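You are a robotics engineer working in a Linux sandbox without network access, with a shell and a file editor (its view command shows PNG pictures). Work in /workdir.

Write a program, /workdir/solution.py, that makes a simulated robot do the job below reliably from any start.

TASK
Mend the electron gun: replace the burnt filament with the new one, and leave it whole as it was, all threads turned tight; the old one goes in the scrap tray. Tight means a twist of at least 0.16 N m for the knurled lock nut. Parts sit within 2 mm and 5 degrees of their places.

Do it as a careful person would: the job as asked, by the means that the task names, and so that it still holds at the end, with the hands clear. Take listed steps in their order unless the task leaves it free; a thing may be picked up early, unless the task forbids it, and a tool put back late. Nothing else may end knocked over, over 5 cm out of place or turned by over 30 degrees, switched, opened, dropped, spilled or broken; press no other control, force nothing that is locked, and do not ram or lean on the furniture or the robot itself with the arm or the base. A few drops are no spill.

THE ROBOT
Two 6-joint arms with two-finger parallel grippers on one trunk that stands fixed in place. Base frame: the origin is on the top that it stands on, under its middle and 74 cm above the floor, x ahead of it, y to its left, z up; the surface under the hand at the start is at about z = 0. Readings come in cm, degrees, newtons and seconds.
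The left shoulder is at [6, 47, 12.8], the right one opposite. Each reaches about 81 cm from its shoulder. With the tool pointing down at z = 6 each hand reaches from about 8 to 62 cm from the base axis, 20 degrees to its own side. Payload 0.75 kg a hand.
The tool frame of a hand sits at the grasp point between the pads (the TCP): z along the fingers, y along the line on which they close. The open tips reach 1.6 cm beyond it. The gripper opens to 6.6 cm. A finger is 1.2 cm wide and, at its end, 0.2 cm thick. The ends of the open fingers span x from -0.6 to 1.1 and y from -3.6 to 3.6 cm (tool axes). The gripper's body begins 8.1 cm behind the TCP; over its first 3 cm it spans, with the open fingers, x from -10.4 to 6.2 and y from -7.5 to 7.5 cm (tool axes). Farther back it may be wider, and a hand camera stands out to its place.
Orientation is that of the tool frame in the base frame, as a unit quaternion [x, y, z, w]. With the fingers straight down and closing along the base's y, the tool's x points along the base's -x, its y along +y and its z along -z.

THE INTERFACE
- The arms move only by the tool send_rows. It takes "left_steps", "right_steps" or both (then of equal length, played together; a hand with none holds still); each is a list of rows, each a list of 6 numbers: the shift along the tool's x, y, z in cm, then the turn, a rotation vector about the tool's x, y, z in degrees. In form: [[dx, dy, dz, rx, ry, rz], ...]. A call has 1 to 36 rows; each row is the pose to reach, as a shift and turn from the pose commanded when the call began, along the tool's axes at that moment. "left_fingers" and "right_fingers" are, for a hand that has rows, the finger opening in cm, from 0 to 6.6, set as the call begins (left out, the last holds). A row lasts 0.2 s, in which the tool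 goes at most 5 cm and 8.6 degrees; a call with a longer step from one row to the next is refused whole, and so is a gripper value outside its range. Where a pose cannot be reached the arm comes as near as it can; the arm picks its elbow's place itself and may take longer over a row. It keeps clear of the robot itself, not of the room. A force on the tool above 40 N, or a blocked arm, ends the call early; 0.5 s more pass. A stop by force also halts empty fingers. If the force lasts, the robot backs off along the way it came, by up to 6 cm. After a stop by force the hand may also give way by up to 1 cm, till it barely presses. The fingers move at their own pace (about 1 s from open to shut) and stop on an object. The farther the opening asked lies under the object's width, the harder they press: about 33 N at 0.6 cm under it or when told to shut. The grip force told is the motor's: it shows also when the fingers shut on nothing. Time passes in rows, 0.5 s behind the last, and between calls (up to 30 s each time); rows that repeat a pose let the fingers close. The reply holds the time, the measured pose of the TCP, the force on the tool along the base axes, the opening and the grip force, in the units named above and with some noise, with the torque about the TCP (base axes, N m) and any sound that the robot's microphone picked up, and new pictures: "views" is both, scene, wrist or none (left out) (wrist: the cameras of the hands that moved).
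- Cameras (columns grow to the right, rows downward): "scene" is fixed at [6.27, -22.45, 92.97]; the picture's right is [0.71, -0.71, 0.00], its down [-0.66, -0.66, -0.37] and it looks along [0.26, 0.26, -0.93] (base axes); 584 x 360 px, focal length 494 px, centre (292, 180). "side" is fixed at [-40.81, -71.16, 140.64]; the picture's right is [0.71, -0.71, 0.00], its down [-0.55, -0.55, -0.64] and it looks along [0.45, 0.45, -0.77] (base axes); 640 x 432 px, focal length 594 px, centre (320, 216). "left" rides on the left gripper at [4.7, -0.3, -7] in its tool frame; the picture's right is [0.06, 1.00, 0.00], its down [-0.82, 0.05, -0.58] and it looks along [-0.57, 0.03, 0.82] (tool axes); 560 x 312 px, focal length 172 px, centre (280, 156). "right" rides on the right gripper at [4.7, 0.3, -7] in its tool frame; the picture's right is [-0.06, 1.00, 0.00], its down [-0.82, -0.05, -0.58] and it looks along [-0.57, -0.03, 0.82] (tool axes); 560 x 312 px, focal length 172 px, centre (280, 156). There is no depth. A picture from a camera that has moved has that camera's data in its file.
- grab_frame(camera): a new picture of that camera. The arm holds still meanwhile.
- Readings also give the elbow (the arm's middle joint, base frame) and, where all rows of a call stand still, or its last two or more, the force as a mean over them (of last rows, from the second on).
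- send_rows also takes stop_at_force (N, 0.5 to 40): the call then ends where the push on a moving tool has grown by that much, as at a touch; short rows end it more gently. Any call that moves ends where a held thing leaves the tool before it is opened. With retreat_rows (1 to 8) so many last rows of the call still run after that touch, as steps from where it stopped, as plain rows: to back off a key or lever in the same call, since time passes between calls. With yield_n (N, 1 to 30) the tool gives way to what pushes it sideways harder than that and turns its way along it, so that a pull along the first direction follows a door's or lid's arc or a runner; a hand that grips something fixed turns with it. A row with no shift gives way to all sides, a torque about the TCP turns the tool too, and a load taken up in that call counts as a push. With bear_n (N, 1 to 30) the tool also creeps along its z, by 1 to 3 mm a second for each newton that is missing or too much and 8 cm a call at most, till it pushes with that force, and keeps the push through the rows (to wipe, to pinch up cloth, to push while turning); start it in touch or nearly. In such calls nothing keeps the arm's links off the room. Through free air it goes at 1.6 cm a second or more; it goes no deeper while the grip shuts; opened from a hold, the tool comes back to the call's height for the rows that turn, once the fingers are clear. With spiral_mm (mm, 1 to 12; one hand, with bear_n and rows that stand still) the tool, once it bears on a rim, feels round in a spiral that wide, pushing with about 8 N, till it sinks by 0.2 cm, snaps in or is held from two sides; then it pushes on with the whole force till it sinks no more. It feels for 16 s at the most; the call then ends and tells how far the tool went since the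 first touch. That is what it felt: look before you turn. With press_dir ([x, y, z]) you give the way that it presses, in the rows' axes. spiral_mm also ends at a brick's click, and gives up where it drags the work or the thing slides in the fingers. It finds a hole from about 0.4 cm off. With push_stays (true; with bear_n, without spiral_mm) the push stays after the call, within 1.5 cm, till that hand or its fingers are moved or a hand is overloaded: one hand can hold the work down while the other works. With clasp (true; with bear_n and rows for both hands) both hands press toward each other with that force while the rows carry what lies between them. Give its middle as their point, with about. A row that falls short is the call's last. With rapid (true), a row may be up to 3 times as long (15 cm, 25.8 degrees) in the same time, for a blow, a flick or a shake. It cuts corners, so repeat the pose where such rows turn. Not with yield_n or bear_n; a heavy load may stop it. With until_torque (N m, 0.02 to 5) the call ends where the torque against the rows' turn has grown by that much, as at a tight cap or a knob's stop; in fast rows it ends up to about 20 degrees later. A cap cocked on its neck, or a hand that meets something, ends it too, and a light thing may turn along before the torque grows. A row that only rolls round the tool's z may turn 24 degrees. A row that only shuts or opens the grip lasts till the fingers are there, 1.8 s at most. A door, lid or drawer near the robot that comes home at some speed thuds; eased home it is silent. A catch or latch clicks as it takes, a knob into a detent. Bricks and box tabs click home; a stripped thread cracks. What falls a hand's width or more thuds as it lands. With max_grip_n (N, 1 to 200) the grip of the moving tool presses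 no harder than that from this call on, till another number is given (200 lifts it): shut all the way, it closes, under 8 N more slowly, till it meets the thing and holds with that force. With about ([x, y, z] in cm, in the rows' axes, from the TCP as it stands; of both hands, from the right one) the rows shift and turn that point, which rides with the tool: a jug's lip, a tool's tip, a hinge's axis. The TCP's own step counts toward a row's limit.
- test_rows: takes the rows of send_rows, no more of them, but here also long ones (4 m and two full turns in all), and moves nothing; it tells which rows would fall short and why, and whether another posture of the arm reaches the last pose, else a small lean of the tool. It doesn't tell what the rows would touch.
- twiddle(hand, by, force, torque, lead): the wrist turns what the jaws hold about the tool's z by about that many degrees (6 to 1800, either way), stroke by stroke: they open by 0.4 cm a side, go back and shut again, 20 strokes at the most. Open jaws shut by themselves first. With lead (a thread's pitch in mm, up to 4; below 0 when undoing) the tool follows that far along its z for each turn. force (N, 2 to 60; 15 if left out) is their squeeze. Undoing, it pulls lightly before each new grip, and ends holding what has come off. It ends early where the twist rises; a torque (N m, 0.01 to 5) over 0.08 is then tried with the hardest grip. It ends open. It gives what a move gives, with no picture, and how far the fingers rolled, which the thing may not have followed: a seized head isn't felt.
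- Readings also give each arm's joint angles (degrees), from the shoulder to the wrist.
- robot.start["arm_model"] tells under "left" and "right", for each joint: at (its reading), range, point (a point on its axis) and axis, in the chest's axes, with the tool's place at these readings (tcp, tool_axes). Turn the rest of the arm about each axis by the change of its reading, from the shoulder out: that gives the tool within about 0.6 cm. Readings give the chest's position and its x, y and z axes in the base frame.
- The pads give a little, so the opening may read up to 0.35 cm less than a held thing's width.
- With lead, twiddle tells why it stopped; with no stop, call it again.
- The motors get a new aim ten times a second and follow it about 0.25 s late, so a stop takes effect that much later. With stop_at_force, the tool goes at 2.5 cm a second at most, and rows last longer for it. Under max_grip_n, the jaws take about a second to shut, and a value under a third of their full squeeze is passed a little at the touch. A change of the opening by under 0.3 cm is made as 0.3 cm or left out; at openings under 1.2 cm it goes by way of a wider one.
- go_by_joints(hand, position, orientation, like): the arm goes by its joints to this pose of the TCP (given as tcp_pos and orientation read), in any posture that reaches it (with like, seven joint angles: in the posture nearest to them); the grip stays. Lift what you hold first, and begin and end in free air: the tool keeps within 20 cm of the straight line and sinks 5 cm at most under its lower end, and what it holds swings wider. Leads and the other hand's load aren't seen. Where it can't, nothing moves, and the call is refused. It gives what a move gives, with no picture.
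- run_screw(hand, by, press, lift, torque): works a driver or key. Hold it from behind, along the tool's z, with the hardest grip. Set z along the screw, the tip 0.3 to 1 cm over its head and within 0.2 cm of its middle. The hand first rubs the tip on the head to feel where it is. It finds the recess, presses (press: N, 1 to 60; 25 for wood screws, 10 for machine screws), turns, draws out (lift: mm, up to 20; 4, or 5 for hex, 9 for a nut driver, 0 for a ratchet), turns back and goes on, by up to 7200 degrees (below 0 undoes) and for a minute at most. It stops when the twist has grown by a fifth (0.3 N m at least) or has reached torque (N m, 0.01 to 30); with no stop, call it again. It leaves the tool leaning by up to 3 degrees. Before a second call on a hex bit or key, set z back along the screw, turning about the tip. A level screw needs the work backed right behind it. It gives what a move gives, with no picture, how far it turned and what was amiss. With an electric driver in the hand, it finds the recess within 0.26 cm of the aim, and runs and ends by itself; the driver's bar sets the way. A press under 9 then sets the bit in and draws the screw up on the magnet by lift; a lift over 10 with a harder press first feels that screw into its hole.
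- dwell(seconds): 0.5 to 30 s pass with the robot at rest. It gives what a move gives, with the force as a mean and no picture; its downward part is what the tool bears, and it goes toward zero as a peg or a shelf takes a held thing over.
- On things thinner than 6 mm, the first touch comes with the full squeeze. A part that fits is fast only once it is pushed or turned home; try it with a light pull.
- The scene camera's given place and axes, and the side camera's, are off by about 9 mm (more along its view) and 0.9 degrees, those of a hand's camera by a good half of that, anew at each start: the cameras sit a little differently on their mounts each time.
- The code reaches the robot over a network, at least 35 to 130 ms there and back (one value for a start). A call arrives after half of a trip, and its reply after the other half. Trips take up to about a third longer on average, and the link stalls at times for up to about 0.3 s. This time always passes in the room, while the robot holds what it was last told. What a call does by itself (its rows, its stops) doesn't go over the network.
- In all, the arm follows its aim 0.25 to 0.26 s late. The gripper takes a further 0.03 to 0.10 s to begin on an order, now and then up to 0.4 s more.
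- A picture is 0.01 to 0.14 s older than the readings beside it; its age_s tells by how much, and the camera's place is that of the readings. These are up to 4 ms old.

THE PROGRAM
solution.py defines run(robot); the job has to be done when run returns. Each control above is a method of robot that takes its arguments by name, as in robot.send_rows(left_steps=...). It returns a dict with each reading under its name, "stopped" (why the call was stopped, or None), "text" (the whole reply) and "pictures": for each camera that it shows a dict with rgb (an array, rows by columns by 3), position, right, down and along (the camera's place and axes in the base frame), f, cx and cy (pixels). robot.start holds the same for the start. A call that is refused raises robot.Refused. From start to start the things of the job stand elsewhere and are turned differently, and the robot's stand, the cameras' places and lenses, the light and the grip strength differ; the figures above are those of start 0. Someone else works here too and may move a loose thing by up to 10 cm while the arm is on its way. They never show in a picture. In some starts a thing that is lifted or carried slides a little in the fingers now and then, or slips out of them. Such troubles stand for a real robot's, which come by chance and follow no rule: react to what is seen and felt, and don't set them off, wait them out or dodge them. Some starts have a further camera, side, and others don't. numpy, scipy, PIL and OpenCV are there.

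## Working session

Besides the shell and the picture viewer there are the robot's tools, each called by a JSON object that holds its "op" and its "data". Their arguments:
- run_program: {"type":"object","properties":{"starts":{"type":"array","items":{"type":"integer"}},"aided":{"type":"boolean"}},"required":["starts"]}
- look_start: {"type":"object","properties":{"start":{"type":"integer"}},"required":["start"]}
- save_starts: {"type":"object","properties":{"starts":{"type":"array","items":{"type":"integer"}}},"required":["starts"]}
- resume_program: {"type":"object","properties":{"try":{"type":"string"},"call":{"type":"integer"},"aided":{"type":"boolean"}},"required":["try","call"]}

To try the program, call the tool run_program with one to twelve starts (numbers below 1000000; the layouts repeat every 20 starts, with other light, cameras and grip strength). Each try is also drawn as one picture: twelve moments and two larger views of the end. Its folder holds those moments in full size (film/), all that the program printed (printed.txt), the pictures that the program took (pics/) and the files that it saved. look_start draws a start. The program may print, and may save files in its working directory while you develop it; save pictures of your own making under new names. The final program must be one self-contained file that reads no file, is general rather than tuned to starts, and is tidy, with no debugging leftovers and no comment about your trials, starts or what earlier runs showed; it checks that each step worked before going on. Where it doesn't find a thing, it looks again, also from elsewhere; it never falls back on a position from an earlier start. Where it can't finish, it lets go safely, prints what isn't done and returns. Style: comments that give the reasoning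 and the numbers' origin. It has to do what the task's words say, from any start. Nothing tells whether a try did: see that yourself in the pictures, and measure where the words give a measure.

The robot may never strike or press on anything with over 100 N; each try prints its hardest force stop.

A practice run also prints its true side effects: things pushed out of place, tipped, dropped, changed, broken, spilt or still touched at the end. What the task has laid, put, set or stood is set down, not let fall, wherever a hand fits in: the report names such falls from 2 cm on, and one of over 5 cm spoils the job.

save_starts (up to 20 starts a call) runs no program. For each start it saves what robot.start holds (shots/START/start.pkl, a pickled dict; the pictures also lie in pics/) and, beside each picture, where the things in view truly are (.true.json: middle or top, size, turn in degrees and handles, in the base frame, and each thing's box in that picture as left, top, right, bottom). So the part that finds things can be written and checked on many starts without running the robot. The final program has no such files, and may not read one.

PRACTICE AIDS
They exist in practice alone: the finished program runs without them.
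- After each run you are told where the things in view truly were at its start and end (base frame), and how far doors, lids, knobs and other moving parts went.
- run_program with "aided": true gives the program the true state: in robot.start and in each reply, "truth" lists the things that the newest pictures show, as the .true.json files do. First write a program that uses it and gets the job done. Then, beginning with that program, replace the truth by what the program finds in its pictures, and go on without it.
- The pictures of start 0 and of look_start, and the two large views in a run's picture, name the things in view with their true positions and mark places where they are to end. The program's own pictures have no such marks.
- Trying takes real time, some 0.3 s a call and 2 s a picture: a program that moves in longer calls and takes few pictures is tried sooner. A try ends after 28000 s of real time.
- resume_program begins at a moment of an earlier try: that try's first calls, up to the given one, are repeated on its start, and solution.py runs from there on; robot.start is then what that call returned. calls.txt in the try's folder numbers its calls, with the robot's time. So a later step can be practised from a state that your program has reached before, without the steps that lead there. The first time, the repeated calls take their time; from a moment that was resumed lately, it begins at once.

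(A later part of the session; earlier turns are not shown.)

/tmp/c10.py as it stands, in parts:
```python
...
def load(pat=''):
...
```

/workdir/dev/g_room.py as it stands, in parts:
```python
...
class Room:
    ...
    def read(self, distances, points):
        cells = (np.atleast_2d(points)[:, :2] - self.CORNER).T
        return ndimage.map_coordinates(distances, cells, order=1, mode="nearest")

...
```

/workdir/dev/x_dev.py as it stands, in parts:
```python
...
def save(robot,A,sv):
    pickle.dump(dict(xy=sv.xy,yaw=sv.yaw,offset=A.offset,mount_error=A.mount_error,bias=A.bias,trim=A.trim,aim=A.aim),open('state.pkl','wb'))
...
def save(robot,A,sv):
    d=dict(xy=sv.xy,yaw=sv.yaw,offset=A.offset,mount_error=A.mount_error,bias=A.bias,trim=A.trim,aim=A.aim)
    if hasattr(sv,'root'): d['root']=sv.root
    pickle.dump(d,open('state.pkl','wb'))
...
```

```bash
cd /workdir; cp solution.py /tmp/final_061.py; ls runs/061_start30007; ls runs/061_start30007/pics | wc -l; head -c 600 runs/061_start30007/calls.txt; echo; grep -n "until_torque" runs/061_start30007/calls.txt | cut -c1-260 | tail -40; python3 - <<'E'
from PIL import Image
import glob
fs=sorted(glob.glob('runs/061_start*/film.png'))
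W=Image.new('RGB',(4*480,3*297))
for i,f in enumerate(fs):
    W.paste(Image.open(f).crop((0,602,640,998)).resize((480,297)),((i%4)*480,(i//4)*297))
W.save('pics/ends_061.png')
E
```

```text
calls.txt
film
film.png
pics
printed.txt
solution.py
446
1 4.0 s send_rows
2 7.4 s send_rows
3 7.5 s grab_frame
4 12.2 s send_rows
5 12.3 s grab_frame
6 14.2 s send_rows
7 14.3 s grab_frame
8 18.1 s send_rows
9 18.2 s grab_frame
10 22.0 s send_rows
11 22.1 s grab_frame
12 27.1 s send_rows
13 27.2 s grab_frame
14 32.8 s send_rows
15 33.0 s grab_frame
16 37.9 s send_rows
17 38.0 s grab_frame
18 41.2 s send_rows
19 41.3 s grab_frame
20 43.9 s send_rows
21 44.0 s grab_frame
22 46.5 s send_rows
23 46.6 s grab_frame
24 49.0 s send_rows
25 49.0 s grab_frame
26 51.9 s send_rows
27 52.0 s grab_frame
28 54.7 s send_rows
29 59.5 s send_rows
30 64.3 s send_rows
```

View /workdir/runs/061_start30007/film.png

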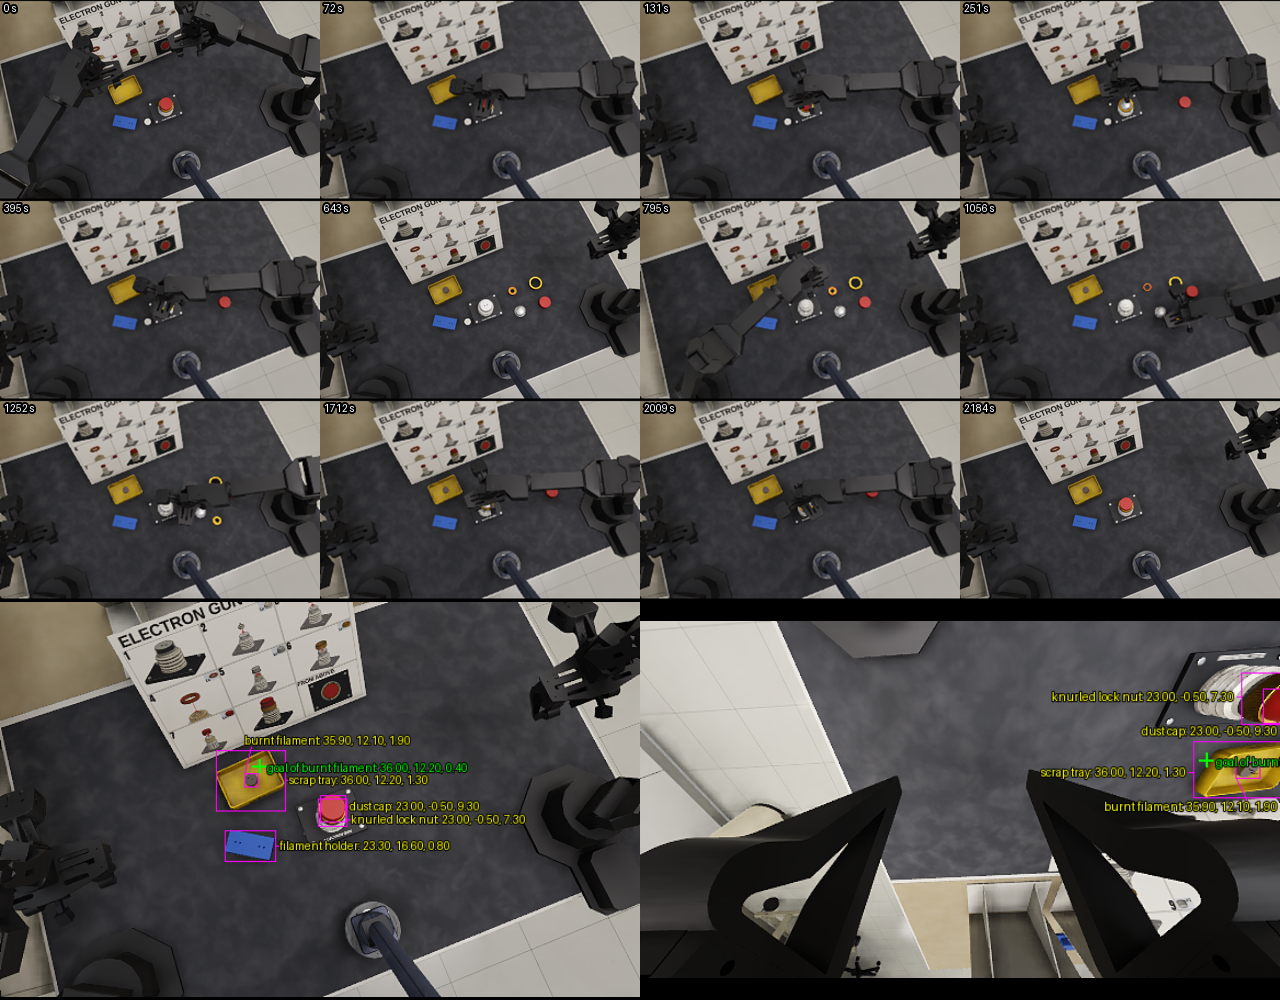

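View /workdir/pics/ends_061.png

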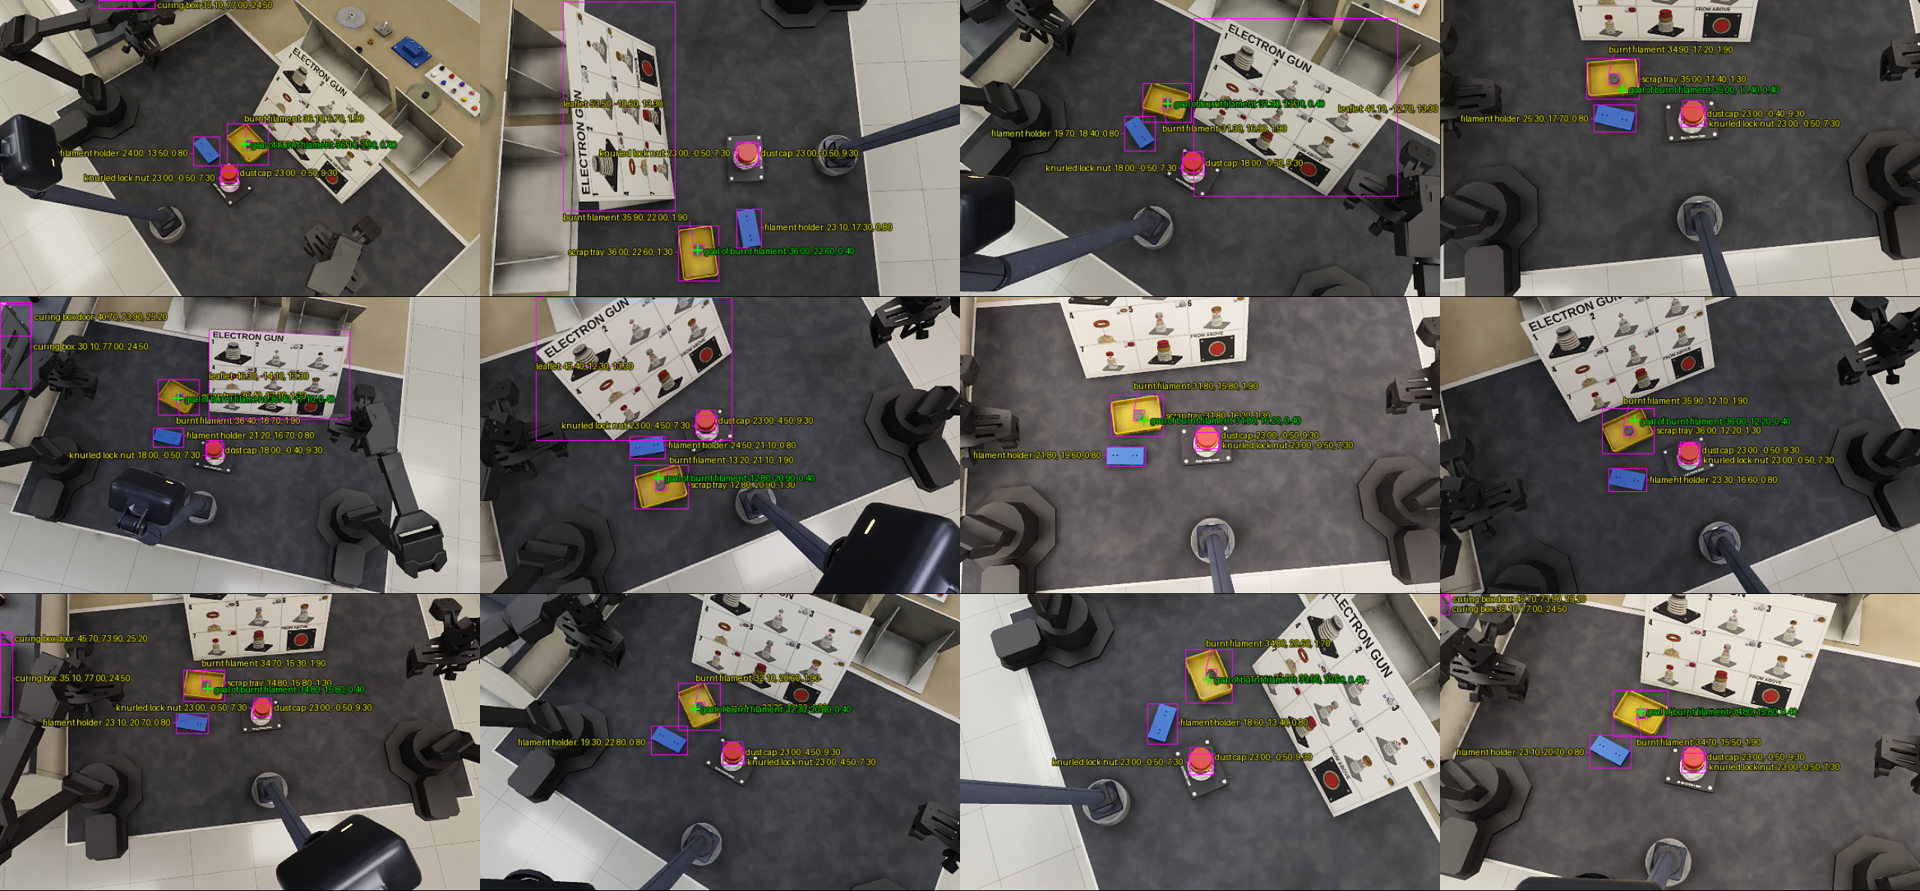

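```bash
cd /workdir; ls runs/061_start30007/pics | tail -4; python3 - <<'E'
import json,glob,numpy as np,os
fs=sorted(glob.glob('runs/061_start30007/pics/*right.json'),key=lambda f:int(os.path.basename(f).split('_')[0]))
print(open(fs[-1]).read()[:500])
for f in fs[-62:]:
    d=json.load(open(f)); 
    r=np.array(d['right']); 
    print(os.path.basename(f)[:-11], np.round(d['position'],1), 'yaw %.0f'%np.degrees(np.arctan2(-r[0],r[1])), end=' | ')
E
```

```text
960_right.json
960_right.png
994_right.json
994_right.png
{"position": [21.43, 0.08, 20.33], "right": [0.0558, 0.9977, 0.0389], "down": [0.8349, -0.0679, 0.5462], "along": [0.5475, 0.002, -0.8368], "f": 172.3, "cx": 280.0, "cy": 156.0, "age_s": 0.034}
791 [ 22.3 -10.4  14.6] yaw -4 | 793 [ 18.6 -14.3  14. ] yaw -5 | 795 [ 19.2 -14.3  10.2] yaw -4 | 801 [ 19.3 -14.2   8.9] yaw -5 | 805 [22.  -0.1 20. ] yaw -3 | 826 [17.3  0.  19.3] yaw -3 | 828 [21.6 -0.1 19.4] yaw -3 | 831 [ 15.  -16.9  14. ] yaw -4 | 833 [15.1 -9.1 16.7] yaw -4 | 835 [ 11.5 -12.7  13.9] yaw -4 | 837 [ 11.7 -12.5  12. ] yaw -5 | 842 [ 11.6 -12.7   9.7] yaw -5 | 846 [21.6 -0.1 20.5] yaw -3 | 876 [17.3 -0.1 19.5] yaw -3 | 878 [21.8 -0.1 19.8] yaw -3 | 881 [ 23.7 -27.   14. ] yaw -4 | 883 [ 23.6 -19.3  13.7] yaw -4 | 885 [ 20.2 -23.1  14. ] yaw -4 | 887 [ 20.6 -23.   11.3] yaw -4 | 893 [ 20.8 -23.    9. ] yaw -5 | 897 [22.2 -0.1 20.2] yaw -4 | 929 [21.7 -0.2 20.1] yaw -3 | 960 [21.7 -0.3 20.2] yaw -3 | 994 [21.8 -0.1 20.3] yaw -3 | 1069 [22.2 -5.1 19. ] yaw 87 | 1071 [17.7 -0.  19.4] yaw -3 | 1075 [17.8 -0.3 17.8] yaw -3 | 1078 [17.8 -0.3 17.8] yaw -3 | 1081 [17.9 -0.3 17.8] yaw -3 | 1084 [17.8 -0.4 17.6] yaw -3 | 1087 [17.8 -0.4 17.7] yaw -3 | 1090 [17.8 -0.5 17.7] yaw -3 | 1093 [17.8 -0.4 17.7] yaw -3 | 1096 [17.7 -0.4 17.8] yaw -3 | 1100 [17.8  0.1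 17.6] yaw -3 | 1103 [17.8  0.1 17.6] yaw -3 | 1106 [17.8  0.2 17.7] yaw -3 | 1109 [17.8  0.1 17.8] yaw -3 | 1112 [17.8  0.2 17.8] yaw -3 | 1114 [22.2 -5.  19.1] yaw 87 | 1117 [21.9 -5.1 17.2] yaw 87 | 1121 [26.8  1.4 18.1] yaw -158 | 1127 [27.   1.4 15.5] yaw -159 | 1141 [17.4 -0.2 19.6] yaw -2 | 1143 [21.9 -0.2 19.8] yaw -2 | 1147 [ 15.1 -27.5  13.5] yaw -4 | 1149 [ 14.8 -19.5  13.6] yaw -4 | 1151 [ 11.2 -23.4  13.9] yaw -4 | 1156 [ 18.  -31.9  13.6] yaw -4 | 1158 [ 17.5 -23.9  13.8] yaw -4 | 1160 [ 14.1 -28.1  13.9] yaw -4 | 1162 [ 14.8 -27.8  11.6] yaw -4 | 1168 [ 14.9 -27.8   9.1] yaw -5 | 1173 [21.1  0.2 20.2] yaw -3 | 1204 [21.9 -5.  19.6] yaw 87 | 1207 [22.4 -5.1 18.5] yaw 87 | 1210 [22.4 -5.  18.4] yaw 87 | 1214 [22.4 -5.  18.3] yaw 86 | 1217 [22.4 -4.9 18.3] yaw 86 | 1219 [17.6 -0.  20.3] yaw -4 | 1221 [17.   0.1 20.1] yaw -3 | 1223 [21.4  0.1 20.3] yaw -3 | 
```

```bash
cd /workdir; python3 - <<'E'
import re,numpy as np
for s in (30007,30000,30004):
    L=[l.split() for l in open(f'runs/061_start{s}/calls.txt')]
    t=np.array([float(l[1]) for l in L]); k=[l[3] for l in L]
    g=[i for i,x in enumerate(k) if x!='send_rows']
    d=np.diff(np.r_[0,t])
    print('==',s)
    for a,b in zip(g,g[1:]):
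        if t[b]-t[a]>75 and t[a]<500: print(' unscrew',a,b,'%.0f s'%(t[b]-t[a]),'long calls',np.round(d[a+1:b][d[a+1:b]>4.5],1))
    # the last tightening stroke
    for a,b in zip(g,g[1:]):
        dd=d[a+1:b]
        if t[a]>t[-1]-260 and (np.abs(dd-7.6)<0.4).any() and (dd<1).sum()>2: print(' tighten',a,b,np.round(dd,1))
E
```

```text
== 30007
 unscrew 140 191 112 s long calls [7.8 5.1 5.2 5.2 5.2 5.2 7.7]
== 30000
 unscrew 143 196 114 s long calls [7.8 5.2 5.2 5.2 5.2 5.2 7.6]
== 30004
 unscrew 141 192 110 s long calls [7.9 5.1 5.2 5.1 5.2 5.2 7.6]
```

```bash
cd /workdir; python3 - <<'E'
import re,numpy as np,json,glob,os
for s in (30007,30000):
    L=[l.split() for l in open(f'runs/061_start{s}/calls.txt')]
    t=np.array([float(l[1]) for l in L]); k=[l[3] for l in L]
    g=[i for i,x in enumerate(k) if x!='send_rows']
    d=np.diff(np.r_[0,t])
    print('==',s)
    for a,b in zip(g,g[1:]):
        dd=d[a+1:b]
        if t[a]>t[-1]-520 and (dd>6.9).any(): print(' ',a,b,' '.join('%.1f'%x for x in dd))
    fs=sorted(glob.glob(f'runs/061_start{s}/pics/*right.json'),key=lambda f:int(os.path.basename(f).split('_')[0]))
    for f in fs:
        n=int(os.path.basename(f).split('_')[0])
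        if 130<n<260:
            q=json.load(open(f)); r=np.array(q['right'])
            print(n, np.round(q['position'],1), 'yaw %.0f'%np.degrees(np.arctan2(-r[0],r[1])), end=' | ')
    print()
E
```

```text
== 30007
  931 1003 2.1 3.8 3.8 3.8 3.8 3.8 3.8 3.8 3.8 1.0 1.2 1.2 1.1 1.2 1.2 1.2 1.2 1.2 1.2 1.2 1.2 1.1 1.2 1.2 1.2 1.2 1.2 1.2 1.2 1.2 1.3 1.2 1.2 1.2 1.0 5.3 1.2 3.4 1.9 9.6 7.6 4.8 1.2 1.2 3.5 1.4 11.7 7.6 4.6 1.2 1.2 3.5 1.4 10.8 7.6 4.8 1.2 3.5 1.4 9.6 7.7 4.8 1.2 3.4 1.7 9.6 2.0 1.0 1.2 2.6 2.0
  1061 1074 1.0 10.8 6.2 0.8 0.8 0.8 0.8 1.0 1.2 2.6 1.8 2.5
131 [17.8  0.1 17.3] yaw -3 | 137 [ 11.9 -23.3  12.2] yaw -5 | 157 [ 23.8 -16.5  21.1] yaw -4 | 159 [17.5 -0.1 20.1] yaw -3 | 162 [21.8  0.  19.6] yaw -3 | 165 [21.3  4.2 18.2] yaw -73 | 172 [21.3  4.3 15.6] yaw -74 | 229 [17.4 -0.  21.5] yaw -3 | 231 [21.9 -0.1 21.4] yaw -3 | 233 [19.4 -3.9 19.5] yaw 47 | 240 [19.1 -3.8 16.3] yaw 47 | 248 [ 23.8 -16.5  21.7] yaw -3 | 250 [ 22.3 -23.3  13. ] yaw -4 | 
== 30000
  493 559 2.1 3.8 3.8 3.9 1.2 1.2 1.2 1.2 1.2 1.2 1.2 1.2 1.2 1.2 1.2 1.2 1.2 1.3 1.2 1.2 1.2 1.2 1.2 1.2 1.2 1.2 1.2 1.2 1.2 1.2 1.0 6.7 1.2 3.4 1.7 10.4 7.6 4.8 1.2 3.4 1.4 10.1 7.6 4.8 1.2 3.4 1.7 11.2 7.7 4.8 1.2 3.5 1.4 7.6 7.6 4.8 1.2 3.4 1.4 8.9 2.2 1.0 1.2 2.6 2.0
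  568 572 1.9 7.7 2.0
  577 589 1.1 8.4 6.8 0.8 0.8 0.8 1.0 1.6 2.8 1.8 2.4
134 [18.1 -0.  17.2] yaw -3 | 140 [ 11.9 -23.6  11.9] yaw -4 | 160 [ 23.8 -16.7  20.9] yaw -4 | 162 [17.7 -0.1 19.9] yaw -3 | 165 [22.2 -0.2 19.3] yaw -3 | 168 [21.5  4.2 18. ] yaw -73 | 175 [21.6  4.2 15.2] yaw -73 | 234 [ 21.  -23.6  12. ] yaw -4 | 252 [15.2 -6.2 20.9] yaw -4 | 254 [17.6 -0.1 19.2] yaw -3 | 256 [22.2 -0.1 19.4] yaw -3 | 259 [18.2 -0.1 19. ] yaw -3 | 
```

```bash
cd /workdir; cmp solution.py /tmp/final_061.py && echo same
```

```text
same
```

{"op": "run_program", "data": {"starts": [30008,30011,30012,30013,30015,30016,30017,30018,30019,30023,30034,30049]}}

```text
start 30008: the program ran to its end; ended at 1316 s after 668 calls; force stops 0; side effects: none; picture: runs/062_start30008/film.png
truly, at the start (base frame, cm): new filament middle [25.3, -5.2, 1.5], turned -163.0 degrees; dust cap middle [23.0, 4.5, 9.3], turned -90.0 degrees; knurled lock nut middle [23.0, 4.5, 7.3], turned -90.0 degrees; scrap top [33.5, 21.1, 0.4], turned 88.0 degrees; scrap tray middle [33.5, 21.1, 1.3], turned 88.0 degrees; leaflet middle [52.4, 2.5, 13.3], turned -91.0 degrees; filament holder middle [15.2, 13.4, 0.8], turned -105.0 degrees
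truly, at the end (base frame, cm): new filament middle [23.0, 4.5, 7.9], turned -90.0 degrees; dust cap middle [23.0, 4.5, 9.3], turned -91.0 degrees; knurled lock nut middle [23.0, 4.5, 7.3], turned -112.0 degrees; burnt filament middle [33.5, 20.9, 1.9], turned -90.0 degrees; scrap top [33.5, 21.1, 0.4], turned 88.0 degrees; scrap tray middle [33.5, 21.1, 1.3], turned 88.0 degrees; filament holder middle [15.2, 13.4, 0.8], turned -105.0 degrees
The gun is mended.

start 30011: the program ran to its end; ended at 1366 s after 692 calls; force stops 0; side effects: none; picture: runs/062_start30011/film.png
truly, at the start (base frame, cm): new filament middle [15.7, 14.2, 1.5], turned 75.0 degrees; dust cap middle [23.0, -0.5, 9.3], turned -90.0 degrees; knurled lock nut middle [23.0, -0.5, 7.3], turned -90.0 degrees; scrap top [37.0, 20.2, 0.4], turned -67.0 degrees; filament holder middle [25.5, 15.1, 0.8], turned -88.0 degrees; leaflet middle [55.5, 1.2, 13.3], turned -87.0 degrees; scrap tray middle [37.0, 20.2, 1.3], turned -67.0 degrees
truly, at the end (base frame, cm): new filament middle [23.0, -0.5, 7.9], turned 91.0 degrees; centring collar middle [23.0, -0.5, 8.0], turned -87.0 degrees; copper spacer middle [23.0, -0.5, 8.7], turned -87.0 degrees; dust cap middle [23.0, -0.5, 9.3], turned -88.0 degrees; knurled lock nut middle [23.0, -0.5, 7.3], turned -135.0 degrees; burnt filament middle [37.0, 19.9, 1.9], turned -49.0 degrees; scrap top [37.0, 20.2, 0.4], turned -67.0 degrees; filament holder middle [25.5, 15.1, 0.8], turned -88.0 degrees; scrap tray middle [37.0, 20.2, 1.3], turned -67.0 degrees; curing box middle [35.1, 77.0, 24.5], turned 90.0 degrees
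The gun is mended.

start 30012: the program ran to its end; ended at 1353 s after 716 calls; force stops 0; side effects: none; picture: runs/062_start30012/film.png
truly, at the start (base frame, cm): new filament middle [25.0, -5.5, 2.5], turned 142.0 degrees; dust cap middle [23.0, -0.5, 9.3], turned -90.0 degrees; knurled lock nut middle [23.0, -0.5, 7.3], turned -90.0 degrees; scrap top [35.2, 15.7, 0.4], turned -88.0 degrees; filament holder middle [24.2, 13.2, 0.8], turned -99.0 degrees; scrap tray middle [35.2, 15.7, 1.3], turned -88.0 degrees; leaflet middle [52.1, 1.0, 13.3], turned -91.0 degrees
truly, at the end (base frame, cm): dust cap middle [23.0, -0.5, 9.3], turned -92.0 degrees; knurled lock nut middle [23.0, -0.5, 7.3], turned -108.0 degrees; burnt filament middle [36.1, 15.6, 1.7], turned -77.0 degrees; scrap top [35.2, 15.7, 0.4], turned -88.0 degrees; filament holder middle [24.2, 13.2, 0.8], turned -99.0 degrees; scrap tray middle [35.2, 15.7, 1.3], turned -88.0 degrees
The gun is mended.

start 30013: the program ran to its end; ended at 1382 s after 730 calls; force stops 0; side effects: none; picture: runs/062_start30013/film.png
truly, at the start (base frame, cm): new filament middle [34.5, -3.0, 1.5], turned 112.0 degrees; dust cap middle [23.0, -0.5, 9.3], turned -90.0 degrees; knurled lock nut middle [23.0, -0.5, 7.3], turned -90.0 degrees; scrap top [36.5, 7.1, 0.4], turned -91.0 degrees; filament holder middle [25.4, 15.2, 0.8], turned -69.0 degrees; leaflet middle [53.9, -3.6, 13.3], turned -93.0 degrees; scrap tray middle [36.5, 7.1, 1.3], turned -91.0 degrees
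truly, at the end (base frame, cm): new filament middle [23.0, -0.5, 7.9], turned 91.0 degrees; centring collar middle [23.0, -0.5, 8.0], turned -86.0 degrees; copper spacer middle [23.0, -0.5, 8.7], turned -86.0 degrees; grid cap middle [22.9, -0.5, 8.5], turned -84.0 degrees; dust cap middle [23.0, -0.5, 9.3], turned -90.0 degrees; knurled lock nut middle [23.0, -0.5, 7.3], turned -109.0 degrees; burnt filament middle [36.4, 6.9, 1.9], turned -139.0 degrees; scrap top [36.6, 7.0, 0.4], turned -91.0 degrees; filament holder middle [25.4, 15.2, 0.8], turned -69.0 degrees; scrap tray middle [36.6, 7.0, 1.3], turned -91.0 degrees; curing box door middle [45.7, 73.9, 25.2], turned to 0.0 degrees (shut 0.0, open 110.0); curing box middle [35.1, 77.0, 24.5], turned 90.0 degrees
truly, parts that move: curing box door turns from 0 (shut) to 110 (open) degrees: 0 at the start, 0 to 0 on the way, 0 at the end
The gun is mended.

start 30015: the program ran to its end; ended at 1461 s after 761 calls; force stops 0; side effects: none; picture: runs/062_start30015/film.png
truly, at the start (base frame, cm): new filament middle [16.0, 13.2, 1.5], turned -139.0 degrees; dust cap middle [23.0, -0.5, 9.3], turned -90.0 degrees; knurled lock nut middle [23.0, -0.5, 7.3], turned -90.0 degrees; scrap top [34.8, 15.2, 0.4], turned -96.0 degrees; scrap tray middle [34.8, 15.2, 1.3], turned -96.0 degrees; filament holder middle [25.2, 12.6, 0.8], turned -95.0 degrees; leaflet middle [53.7, 10.4, 13.3], turned -94.0 degrees
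truly, at the end (base frame, cm): new filament middle [23.0, -0.5, 7.9], turned -89.0 degrees; centring collar middle [22.9, -0.5, 8.0], turned 167.0 degrees; copper spacer middle [22.9, -0.5, 8.7], turned 170.0 degrees; dust cap middle [23.0, -0.5, 9.3], turned -103.0 degrees; knurled lock nut middle [23.0, -0.5, 7.3], turned -111.0 degrees; burnt filament middle [34.7, 15.1, 1.9], turned -76.0 degrees; scrap top [34.8, 15.2, 0.4], turned -96.0 degrees; filament holder middle [25.2, 12.6, 0.8], turned -95.0 degrees; scrap tray middle [34.8, 15.2, 1.3], turned -96.0 degrees; curing box door middle [45.7, 73.9, 25.2], turned to 0.0 degrees (shut 0.0, open 110.0); curing box middle [35.1, 77.0, 24.5], turned 90.0 degrees
truly, parts that move: curing box door turns from 0 (shut) to 110 (open) degrees: 0 at the start, 0 to 0 on the way, 0 at the end
Hitch: the part left the right hand.
The gun is mended.

start 30016: the program ran to its end; ended at 1422 s after 722 calls; force stops 0; side effects: none; picture: runs/062_start30016/film.png
truly, at the start (base frame, cm): new filament middle [36.1, 9.7, 1.5], turned -144.0 degrees; dust cap middle [23.0, 4.5, 9.3], turned -90.0 degrees; knurled lock nut middle [23.0, 4.5, 7.3], turned -90.0 degrees; scrap top [37.7, 23.7, 0.4], turned -86.0 degrees; filament holder middle [23.5, 24.4, 0.8], turned -121.0 degrees; leaflet middle [54.1, -2.7, 13.3], turned -90.0 degrees; scrap tray middle [37.7, 23.7, 1.3], turned -86.0 degrees
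truly, at the end (base frame, cm): new filament middle [23.0, 4.5, 7.9], turned -88.0 degrees; centring collar middle [23.0, 4.5, 8.0], turned -87.0 degrees; copper spacer middle [23.0, 4.5, 8.7], turned -87.0 degrees; dust cap middle [23.0, 4.5, 9.3], turned -90.0 degrees; knurled lock nut middle [23.0, 4.5, 7.3], turned -114.0 degrees; burnt filament middle [38.8, 23.6, 1.7], turned -80.0 degrees; scrap top [37.7, 23.7, 0.4], turned -86.0 degrees; filament holder middle [23.5, 24.4, 0.8], turned -121.0 degrees; scrap tray middle [37.7, 23.7, 1.3], turned -86.0 degrees
The gun is mended.

start 30017: the program ran to its end; ended at 1342 s after 699 calls; force stops 0; side effects: none; picture: runs/062_start30017/film.png
truly, at the start (base frame, cm): new filament middle [10.1, 3.6, 1.5], turned -163.0 degrees; dust cap middle [23.0, -0.5, 9.3], turned -90.0 degrees; knurled lock nut middle [23.0, -0.5, 7.3], turned -90.0 degrees; scrap top [34.4, 6.2, 0.4], turned -74.0 degrees; scrap tray middle [34.4, 6.2, 1.3], turned -74.0 degrees; leaflet middle [54.3, 9.4, 13.3], turned -84.0 degrees; filament holder middle [19.3, 17.8, 0.8], turned -83.0 degrees
truly, at the end (base frame, cm): new filament middle [23.0, -0.5, 7.9], turned 90.0 degrees; centring collar middle [23.0, -0.5, 8.0], turned -87.0 degrees; copper spacer middle [23.0, -0.5, 8.7], turned -88.0 degrees; dust cap middle [23.0, -0.5, 9.3], turned -90.0 degrees; knurled lock nut middle [23.0, -0.5, 7.3], turned -112.0 degrees; burnt filament middle [34.3, 6.0, 1.9], turned -90.0 degrees; scrap top [34.4, 6.2, 0.4], turned -74.0 degrees; filament holder middle [19.3, 17.8, 0.8], turned -83.0 degrees; scrap tray middle [34.4, 6.2, 1.3], turned -74.0 degrees; curing box door middle [45.7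, 73.9, 25.2], turned to 0.0 degrees (shut 0.0, open 110.0); curing box middle [35.1, 77.0, 24.5], turned 90.0 degrees
truly, parts that move: curing box door turns from 0 (shut) to 110 (open) degrees: 0 at the start, 0 to 0 on the way, 0 at the end
The gun is mended.

start 30018: the program ran to its end; ended at 1333 s after 683 calls; force stops 0; side effects: none; picture: runs/062_start30018/film.png
truly, at the start (base frame, cm): new filament middle [19.6, 4.4, 2.5], turned 124.0 degrees; dust cap middle [18.0, -0.5, 9.3], turned -90.0 degrees; knurled lock nut middle [18.0, -0.5, 7.3], turned -90.0 degrees; scrap top [20.2, 20.1, 0.4], turned -92.0 degrees; leaflet middle [48.5, -7.5, 13.3], turned -87.0 degrees; filament holder middle [30.9, 3.1, 0.8], turned -97.0 degrees; scrap tray middle [20.2, 20.1, 1.3], turned -92.0 degrees; leaflet middle [72.6, 9.5, 13.3], turned 90.0 degrees
truly, at the end (base frame, cm): new filament middle [18.0, -0.5, 7.9], turned -90.0 degrees; centring collar middle [18.0, -0.5, 8.0], turned -86.0 degrees; copper spacer middle [18.0, -0.5, 8.7], turned -86.0 degrees; dust cap middle [18.0, -0.4, 9.3], turned -81.0 degrees; knurled lock nut middle [18.0, -0.5, 7.3], turned -138.0 degrees; burnt filament middle [20.2, 19.9, 1.9], turned -90.0 degrees; scrap top [20.2, 20.1, 0.4], turned -92.0 degrees; scrap tray middle [20.2, 20.1, 1.3], turned -92.0 degrees; leaflet middle [48.5, -7.5, 13.3], turned -87.0 degrees; filament holder middle [30.9, 3.1, 0.8], turned -97.0 degrees
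The gun is mended.

start 30019: the program ran to its end; ended at 1279 s after 669 calls; force stops 0; side effects: none; picture: runs/062_start30019/film.png
truly, at the start (base frame, cm): new filament middle [22.1, 5.1, 2.5], turned -36.0 degrees; dust cap middle [18.0, -0.5, 9.3], turned -90.0 degrees; knurled lock nut middle [18.0, -0.5, 7.3], turned -90.0 degrees; scrap top [32.8, 19.6, 0.4], turned -84.0 degrees; leaflet middle [47.9, -12.3, 13.3], turned -81.0 degrees; scrap tray middle [32.8, 19.6, 1.3], turned -84.0 degrees; filament holder middle [17.7, 13.3, 0.8], turned -80.0 degrees
truly, at the end (base frame, cm): new filament middle [18.0, -0.5, 7.9], turned -90.0 degrees; centring collar middle [17.9, -0.5, 8.0], turned -89.0 degrees; copper spacer middle [17.9, -0.5, 8.7], turned -89.0 degrees; dust cap middle [18.0, -0.4, 9.3], turned -90.0 degrees; knurled lock nut middle [18.0, -0.5, 7.3], turned -117.0 degrees; burnt filament middle [32.7, 19.4, 1.9], turned -89.0 degrees; scrap top [32.8, 19.6, 0.4], turned -84.0 degrees; scrap tray middle [32.8, 19.6, 1.3], turned -84.0 degrees; filament holder middle [17.7, 13.3, 0.8], turned -80.0 degrees; leaflet middle [47.9, -12.3, 13.3], turned -81.0 degrees
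The gun is mended.

start 30023: the program ran to its end; ended at 1251 s after 655 calls; force stops 0; side effects: none; picture: runs/062_start30023/film.png
truly, at the start (base frame, cm): new filament middle [15.7, -0.7, 1.3], turned 89.0 degrees; dust cap middle [23.0, -0.5, 9.3], turned -90.0 degrees; knurled lock nut middle [23.0, -0.5, 7.3], turned -90.0 degrees; scrap top [35.0, 17.4, 0.4], turned -90.0 degrees; filament holder middle [25.3, 17.7, 0.8], turned -109.0 degrees; scrap tray middle [35.0, 17.4, 1.3], turned -90.0 degrees; leaflet middle [53.5, 2.8, 13.3], turned -96.0 degrees
truly, at the end (base frame, cm): new filament middle [23.0, -0.5, 7.9], turned 90.0 degrees; dust cap middle [22.9, -0.5, 9.3], turned -96.0 degrees; knurled lock nut middle [23.0, -0.5, 7.3], turned -113.0 degrees; burnt filament middle [35.2, 17.2, 1.9], turned -94.0 degrees; scrap top [35.0, 17.4, 0.4], turned -90.0 degrees; filament holder middle [25.3, 17.7, 0.8], turned -109.0 degrees; scrap tray middle [35.0, 17.4, 1.3], turned -90.0 degrees; curing box door middle [45.7, 73.9, 25.2], turned to 0.0 degrees (shut 0.0, open 110.0); curing box middle [35.1, 77.0, 24.5], turned 90.0 degrees
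truly, parts that move: curing box door turns from 0 (shut) to 110 (open) degrees: 0 at the start, 0 to 0 on the way, 0 at the end
The gun is mended.

start 30034: the program ran to its end; ended at 1315 s after 685 calls; force stops 0; side effects: none; picture: runs/062_start30034/film.png
truly, at the start (base frame, cm): new filament middle [21.6, -8.3, 1.3], turned -7.0 degrees; dust cap middle [23.0, -0.5, 9.3], turned -90.0 degrees; knurled lock nut middle [23.0, -0.5, 7.3], turned -90.0 degrees; scrap top [33.9, 20.6, 0.4], turned -92.0 degrees; scrap tray middle [33.9, 20.6, 1.3], turned -92.0 degrees; filament holder middle [18.6, 13.4, 0.8], turned -130.0 degrees; leaflet middle [55.7, -1.6, 13.3], turned -88.0 degrees
truly, at the end (base frame, cm): new filament middle [23.0, -0.5, 7.9], turned 88.0 degrees; dust cap middle [23.0, -0.5, 9.3], turned -90.0 degrees; knurled lock nut middle [23.0, -0.5, 7.3], turned -106.0 degrees; burnt filament middle [35.0, 20.6, 1.7], turned -90.0 degrees; scrap top [33.8, 20.6, 0.4], turned -92.0 degrees; scrap tray middle [33.8, 20.6, 1.3], turned -92.0 degrees; filament holder middle [18.6, 13.4, 0.8], turned -130.0 degrees; curing box middle [35.1, 77.0, 24.5], turned 90.0 degrees
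The gun is mended.

start 30049: the program ran to its end; ended at 1762 s after 921 calls; force stops 0; side effects: none; picture: runs/062_start30049/film.png
truly, at the start (base frame, cm): new filament middle [11.2, 12.9, 1.3], turned -180.0 degrees; dust cap middle [23.0, -0.5, 9.3], turned -90.0 degrees; knurled lock nut middle [23.0, -0.5, 7.3], turned -90.0 degrees; scrap top [34.8, 15.8, 0.4], turned 77.0 degrees; leaflet middle [53.2, -2.8, 13.3], turned -92.0 degrees; scrap tray middle [34.8, 15.8, 1.3], turned 77.0 degrees; filament holder middle [23.1, 20.7, 0.8], turned -106.0 degrees
truly, at the end (base frame, cm): new filament middle [23.0, -0.5, 7.9], turned -91.0 degrees; centring collar middle [23.1, -0.5, 8.0], turned -88.0 degrees; copper spacer middle [23.1, -0.5, 8.7], turned -88.0 degrees; dust cap middle [23.0, -0.5, 9.3], turned -90.0 degrees; knurled lock nut middle [23.0, -0.5, 7.3], turned -113.0 degrees; burnt filament middle [34.7, 15.5, 1.9], turned -89.0 degrees; scrap top [34.8, 15.8, 0.4], turned 77.0 degrees; filament holder middle [23.1, 20.7, 0.8], turned -106.0 degrees; scrap tray middle [34.8, 15.8, 1.3], turned 77.0 degrees; curing box door middle [45.7, 73.9, 25.2], turned to 0.0 degrees (shut 0.0, open 110.0); curing box middle [35.1, 77.0, 24.5], turned 90.0 degrees
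truly, parts that move: curing box door turns from 0 (shut) to 110 (open) degrees: 0 at the start, 0 to 0 on the way, 0 at the end
Hitch: the new filament does not go into its place.
Hitch: the part left the right hand.
The gun is mended.
```

```bash
cd /workdir; cmp solution.py /tmp/final_061.py && echo same; python3 - <<'E'
from PIL import Image
import glob,json,os,numpy as np
fs=sorted(glob.glob('runs/062_start*/film.png'))
W=Image.new('RGB',(4*480,3*297))
for i,f in enumerate(fs):
    W.paste(Image.open(f).crop((0,602,640,998)).resize((480,297)),((i%4)*480,(i//4)*297))
W.save('pics/ends_062.png')
for s,lo,hi in ((30012,370,580),(30049,380,760)):
    print('==',s)
    fs=sorted(glob.glob(f'runs/062_start{s}/pics/*t.json'),key=lambda f:int(os.path.basename(f).split('_')[0]))
    for f in fs:
        n=int(os.path.basename(f).split('_')[0])
        if lo<n<hi:
            q=json.load(open(f)); r=np.array(q['right'])
            print(os.path.basename(f)[:5], np.round(q['position']).astype(int), '%.0f'%np.degrees(np.arctan2(-r[0],r[1])), end='|')
    print()
E
```

```text
same
== 30012
371_r [21 -8 14] -34|373_r [25 -1 16] -34|375_r [20 -2 17] -35|378_r [24 -9 13] 86|385_r [ 24 -10  10] 85|389_r [22  0 18] 34|413_r [ 16 -10  14] 56|416_r [17  0 19] -4|418_r [22  0 19] -4|421_r [ 24 -16  14] -4|423_r [24 -9 15] -5|425_r [ 20 -13  14] -5|428_r [ 21 -13  11] -4|433_r [ 21 -13   9] -4|437_r [22  0 20] -4|465_r [17  1 19] -5|467_r [22  0 19] -4|470_r [ 15 -17  14] -4|472_r [15 -9 16] -5|474_r [ 11 -13  14] -4|477_r [ 12 -13  12] -4|482_r [ 12 -13  10] -4|486_r [22  0 20] -4|517_r [17  0 19] -4|519_r [22  0 20] -4|522_r [ 24 -27  14] -4|524_r [ 24 -19  14] -5|526_r [ 20 -23  14] -4|528_r [ 21 -23  11] -4|534_r [ 20 -23   9] -5|538_r [21  0 20] -5|568_r [21  0 20] -4|
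== 30049
384_l [11 17  9] -87|389_l [18 -1 14] 1|407_l [18 -1 14] 2|423_l [18 -1 14] 2|442_l [18 -1 14] 3|459_l [18 -1 14] 3|479_l [18 -1 15] 3|502_l [18 -1 15] 3|522_l [18 -1 15] 3|542_l [18 -1 15] 3|564_l [19  5 21] 2|567_l [13 10 21] 2|569_l [ 7 17  9] 2|588_l [14 12 14] 2|590_l [14 20 14] 3|592_l [10 16 13] 3|594_l [11 16 12] 3|601_l [11 16 10] 3|605_l [22 -1 18] -9|629_l [16 10 14] -57|633_l [17 -1 19] 2|635_l [22 -1 19] 2|639_r [ 24 -17  13] -4|641_r [24 -9 15] -4|643_r [ 21 -13  13] -4|645_r [ 21 -13  11] -4|651_r [ 21 -13   9] -4|656_r [22  0 19] -4|685_r [18  0 18] -4|687_r [22  0 19] -5|690_r [ 15 -17  13] -4|692_r [15 -9 16] -5|694_r [ 12 -13  13] -4|696_r [ 12 -13  11] -4|703_r [ 12 -13   9] -4|707_r [22  0 20] -4|735_r [18  0 19] -5|737_r [22  0 19] -5|739_r [ 24 -27  13] -4|741_r [ 24 -19  13] -4|744_r [ 20 -23  13] -4|746_r [ 21 -23  11] -4|751_r [ 21 -23   9] -4|757_r [ 24 -27  15] -4|759_r [ 24 -19  15] -4|
```

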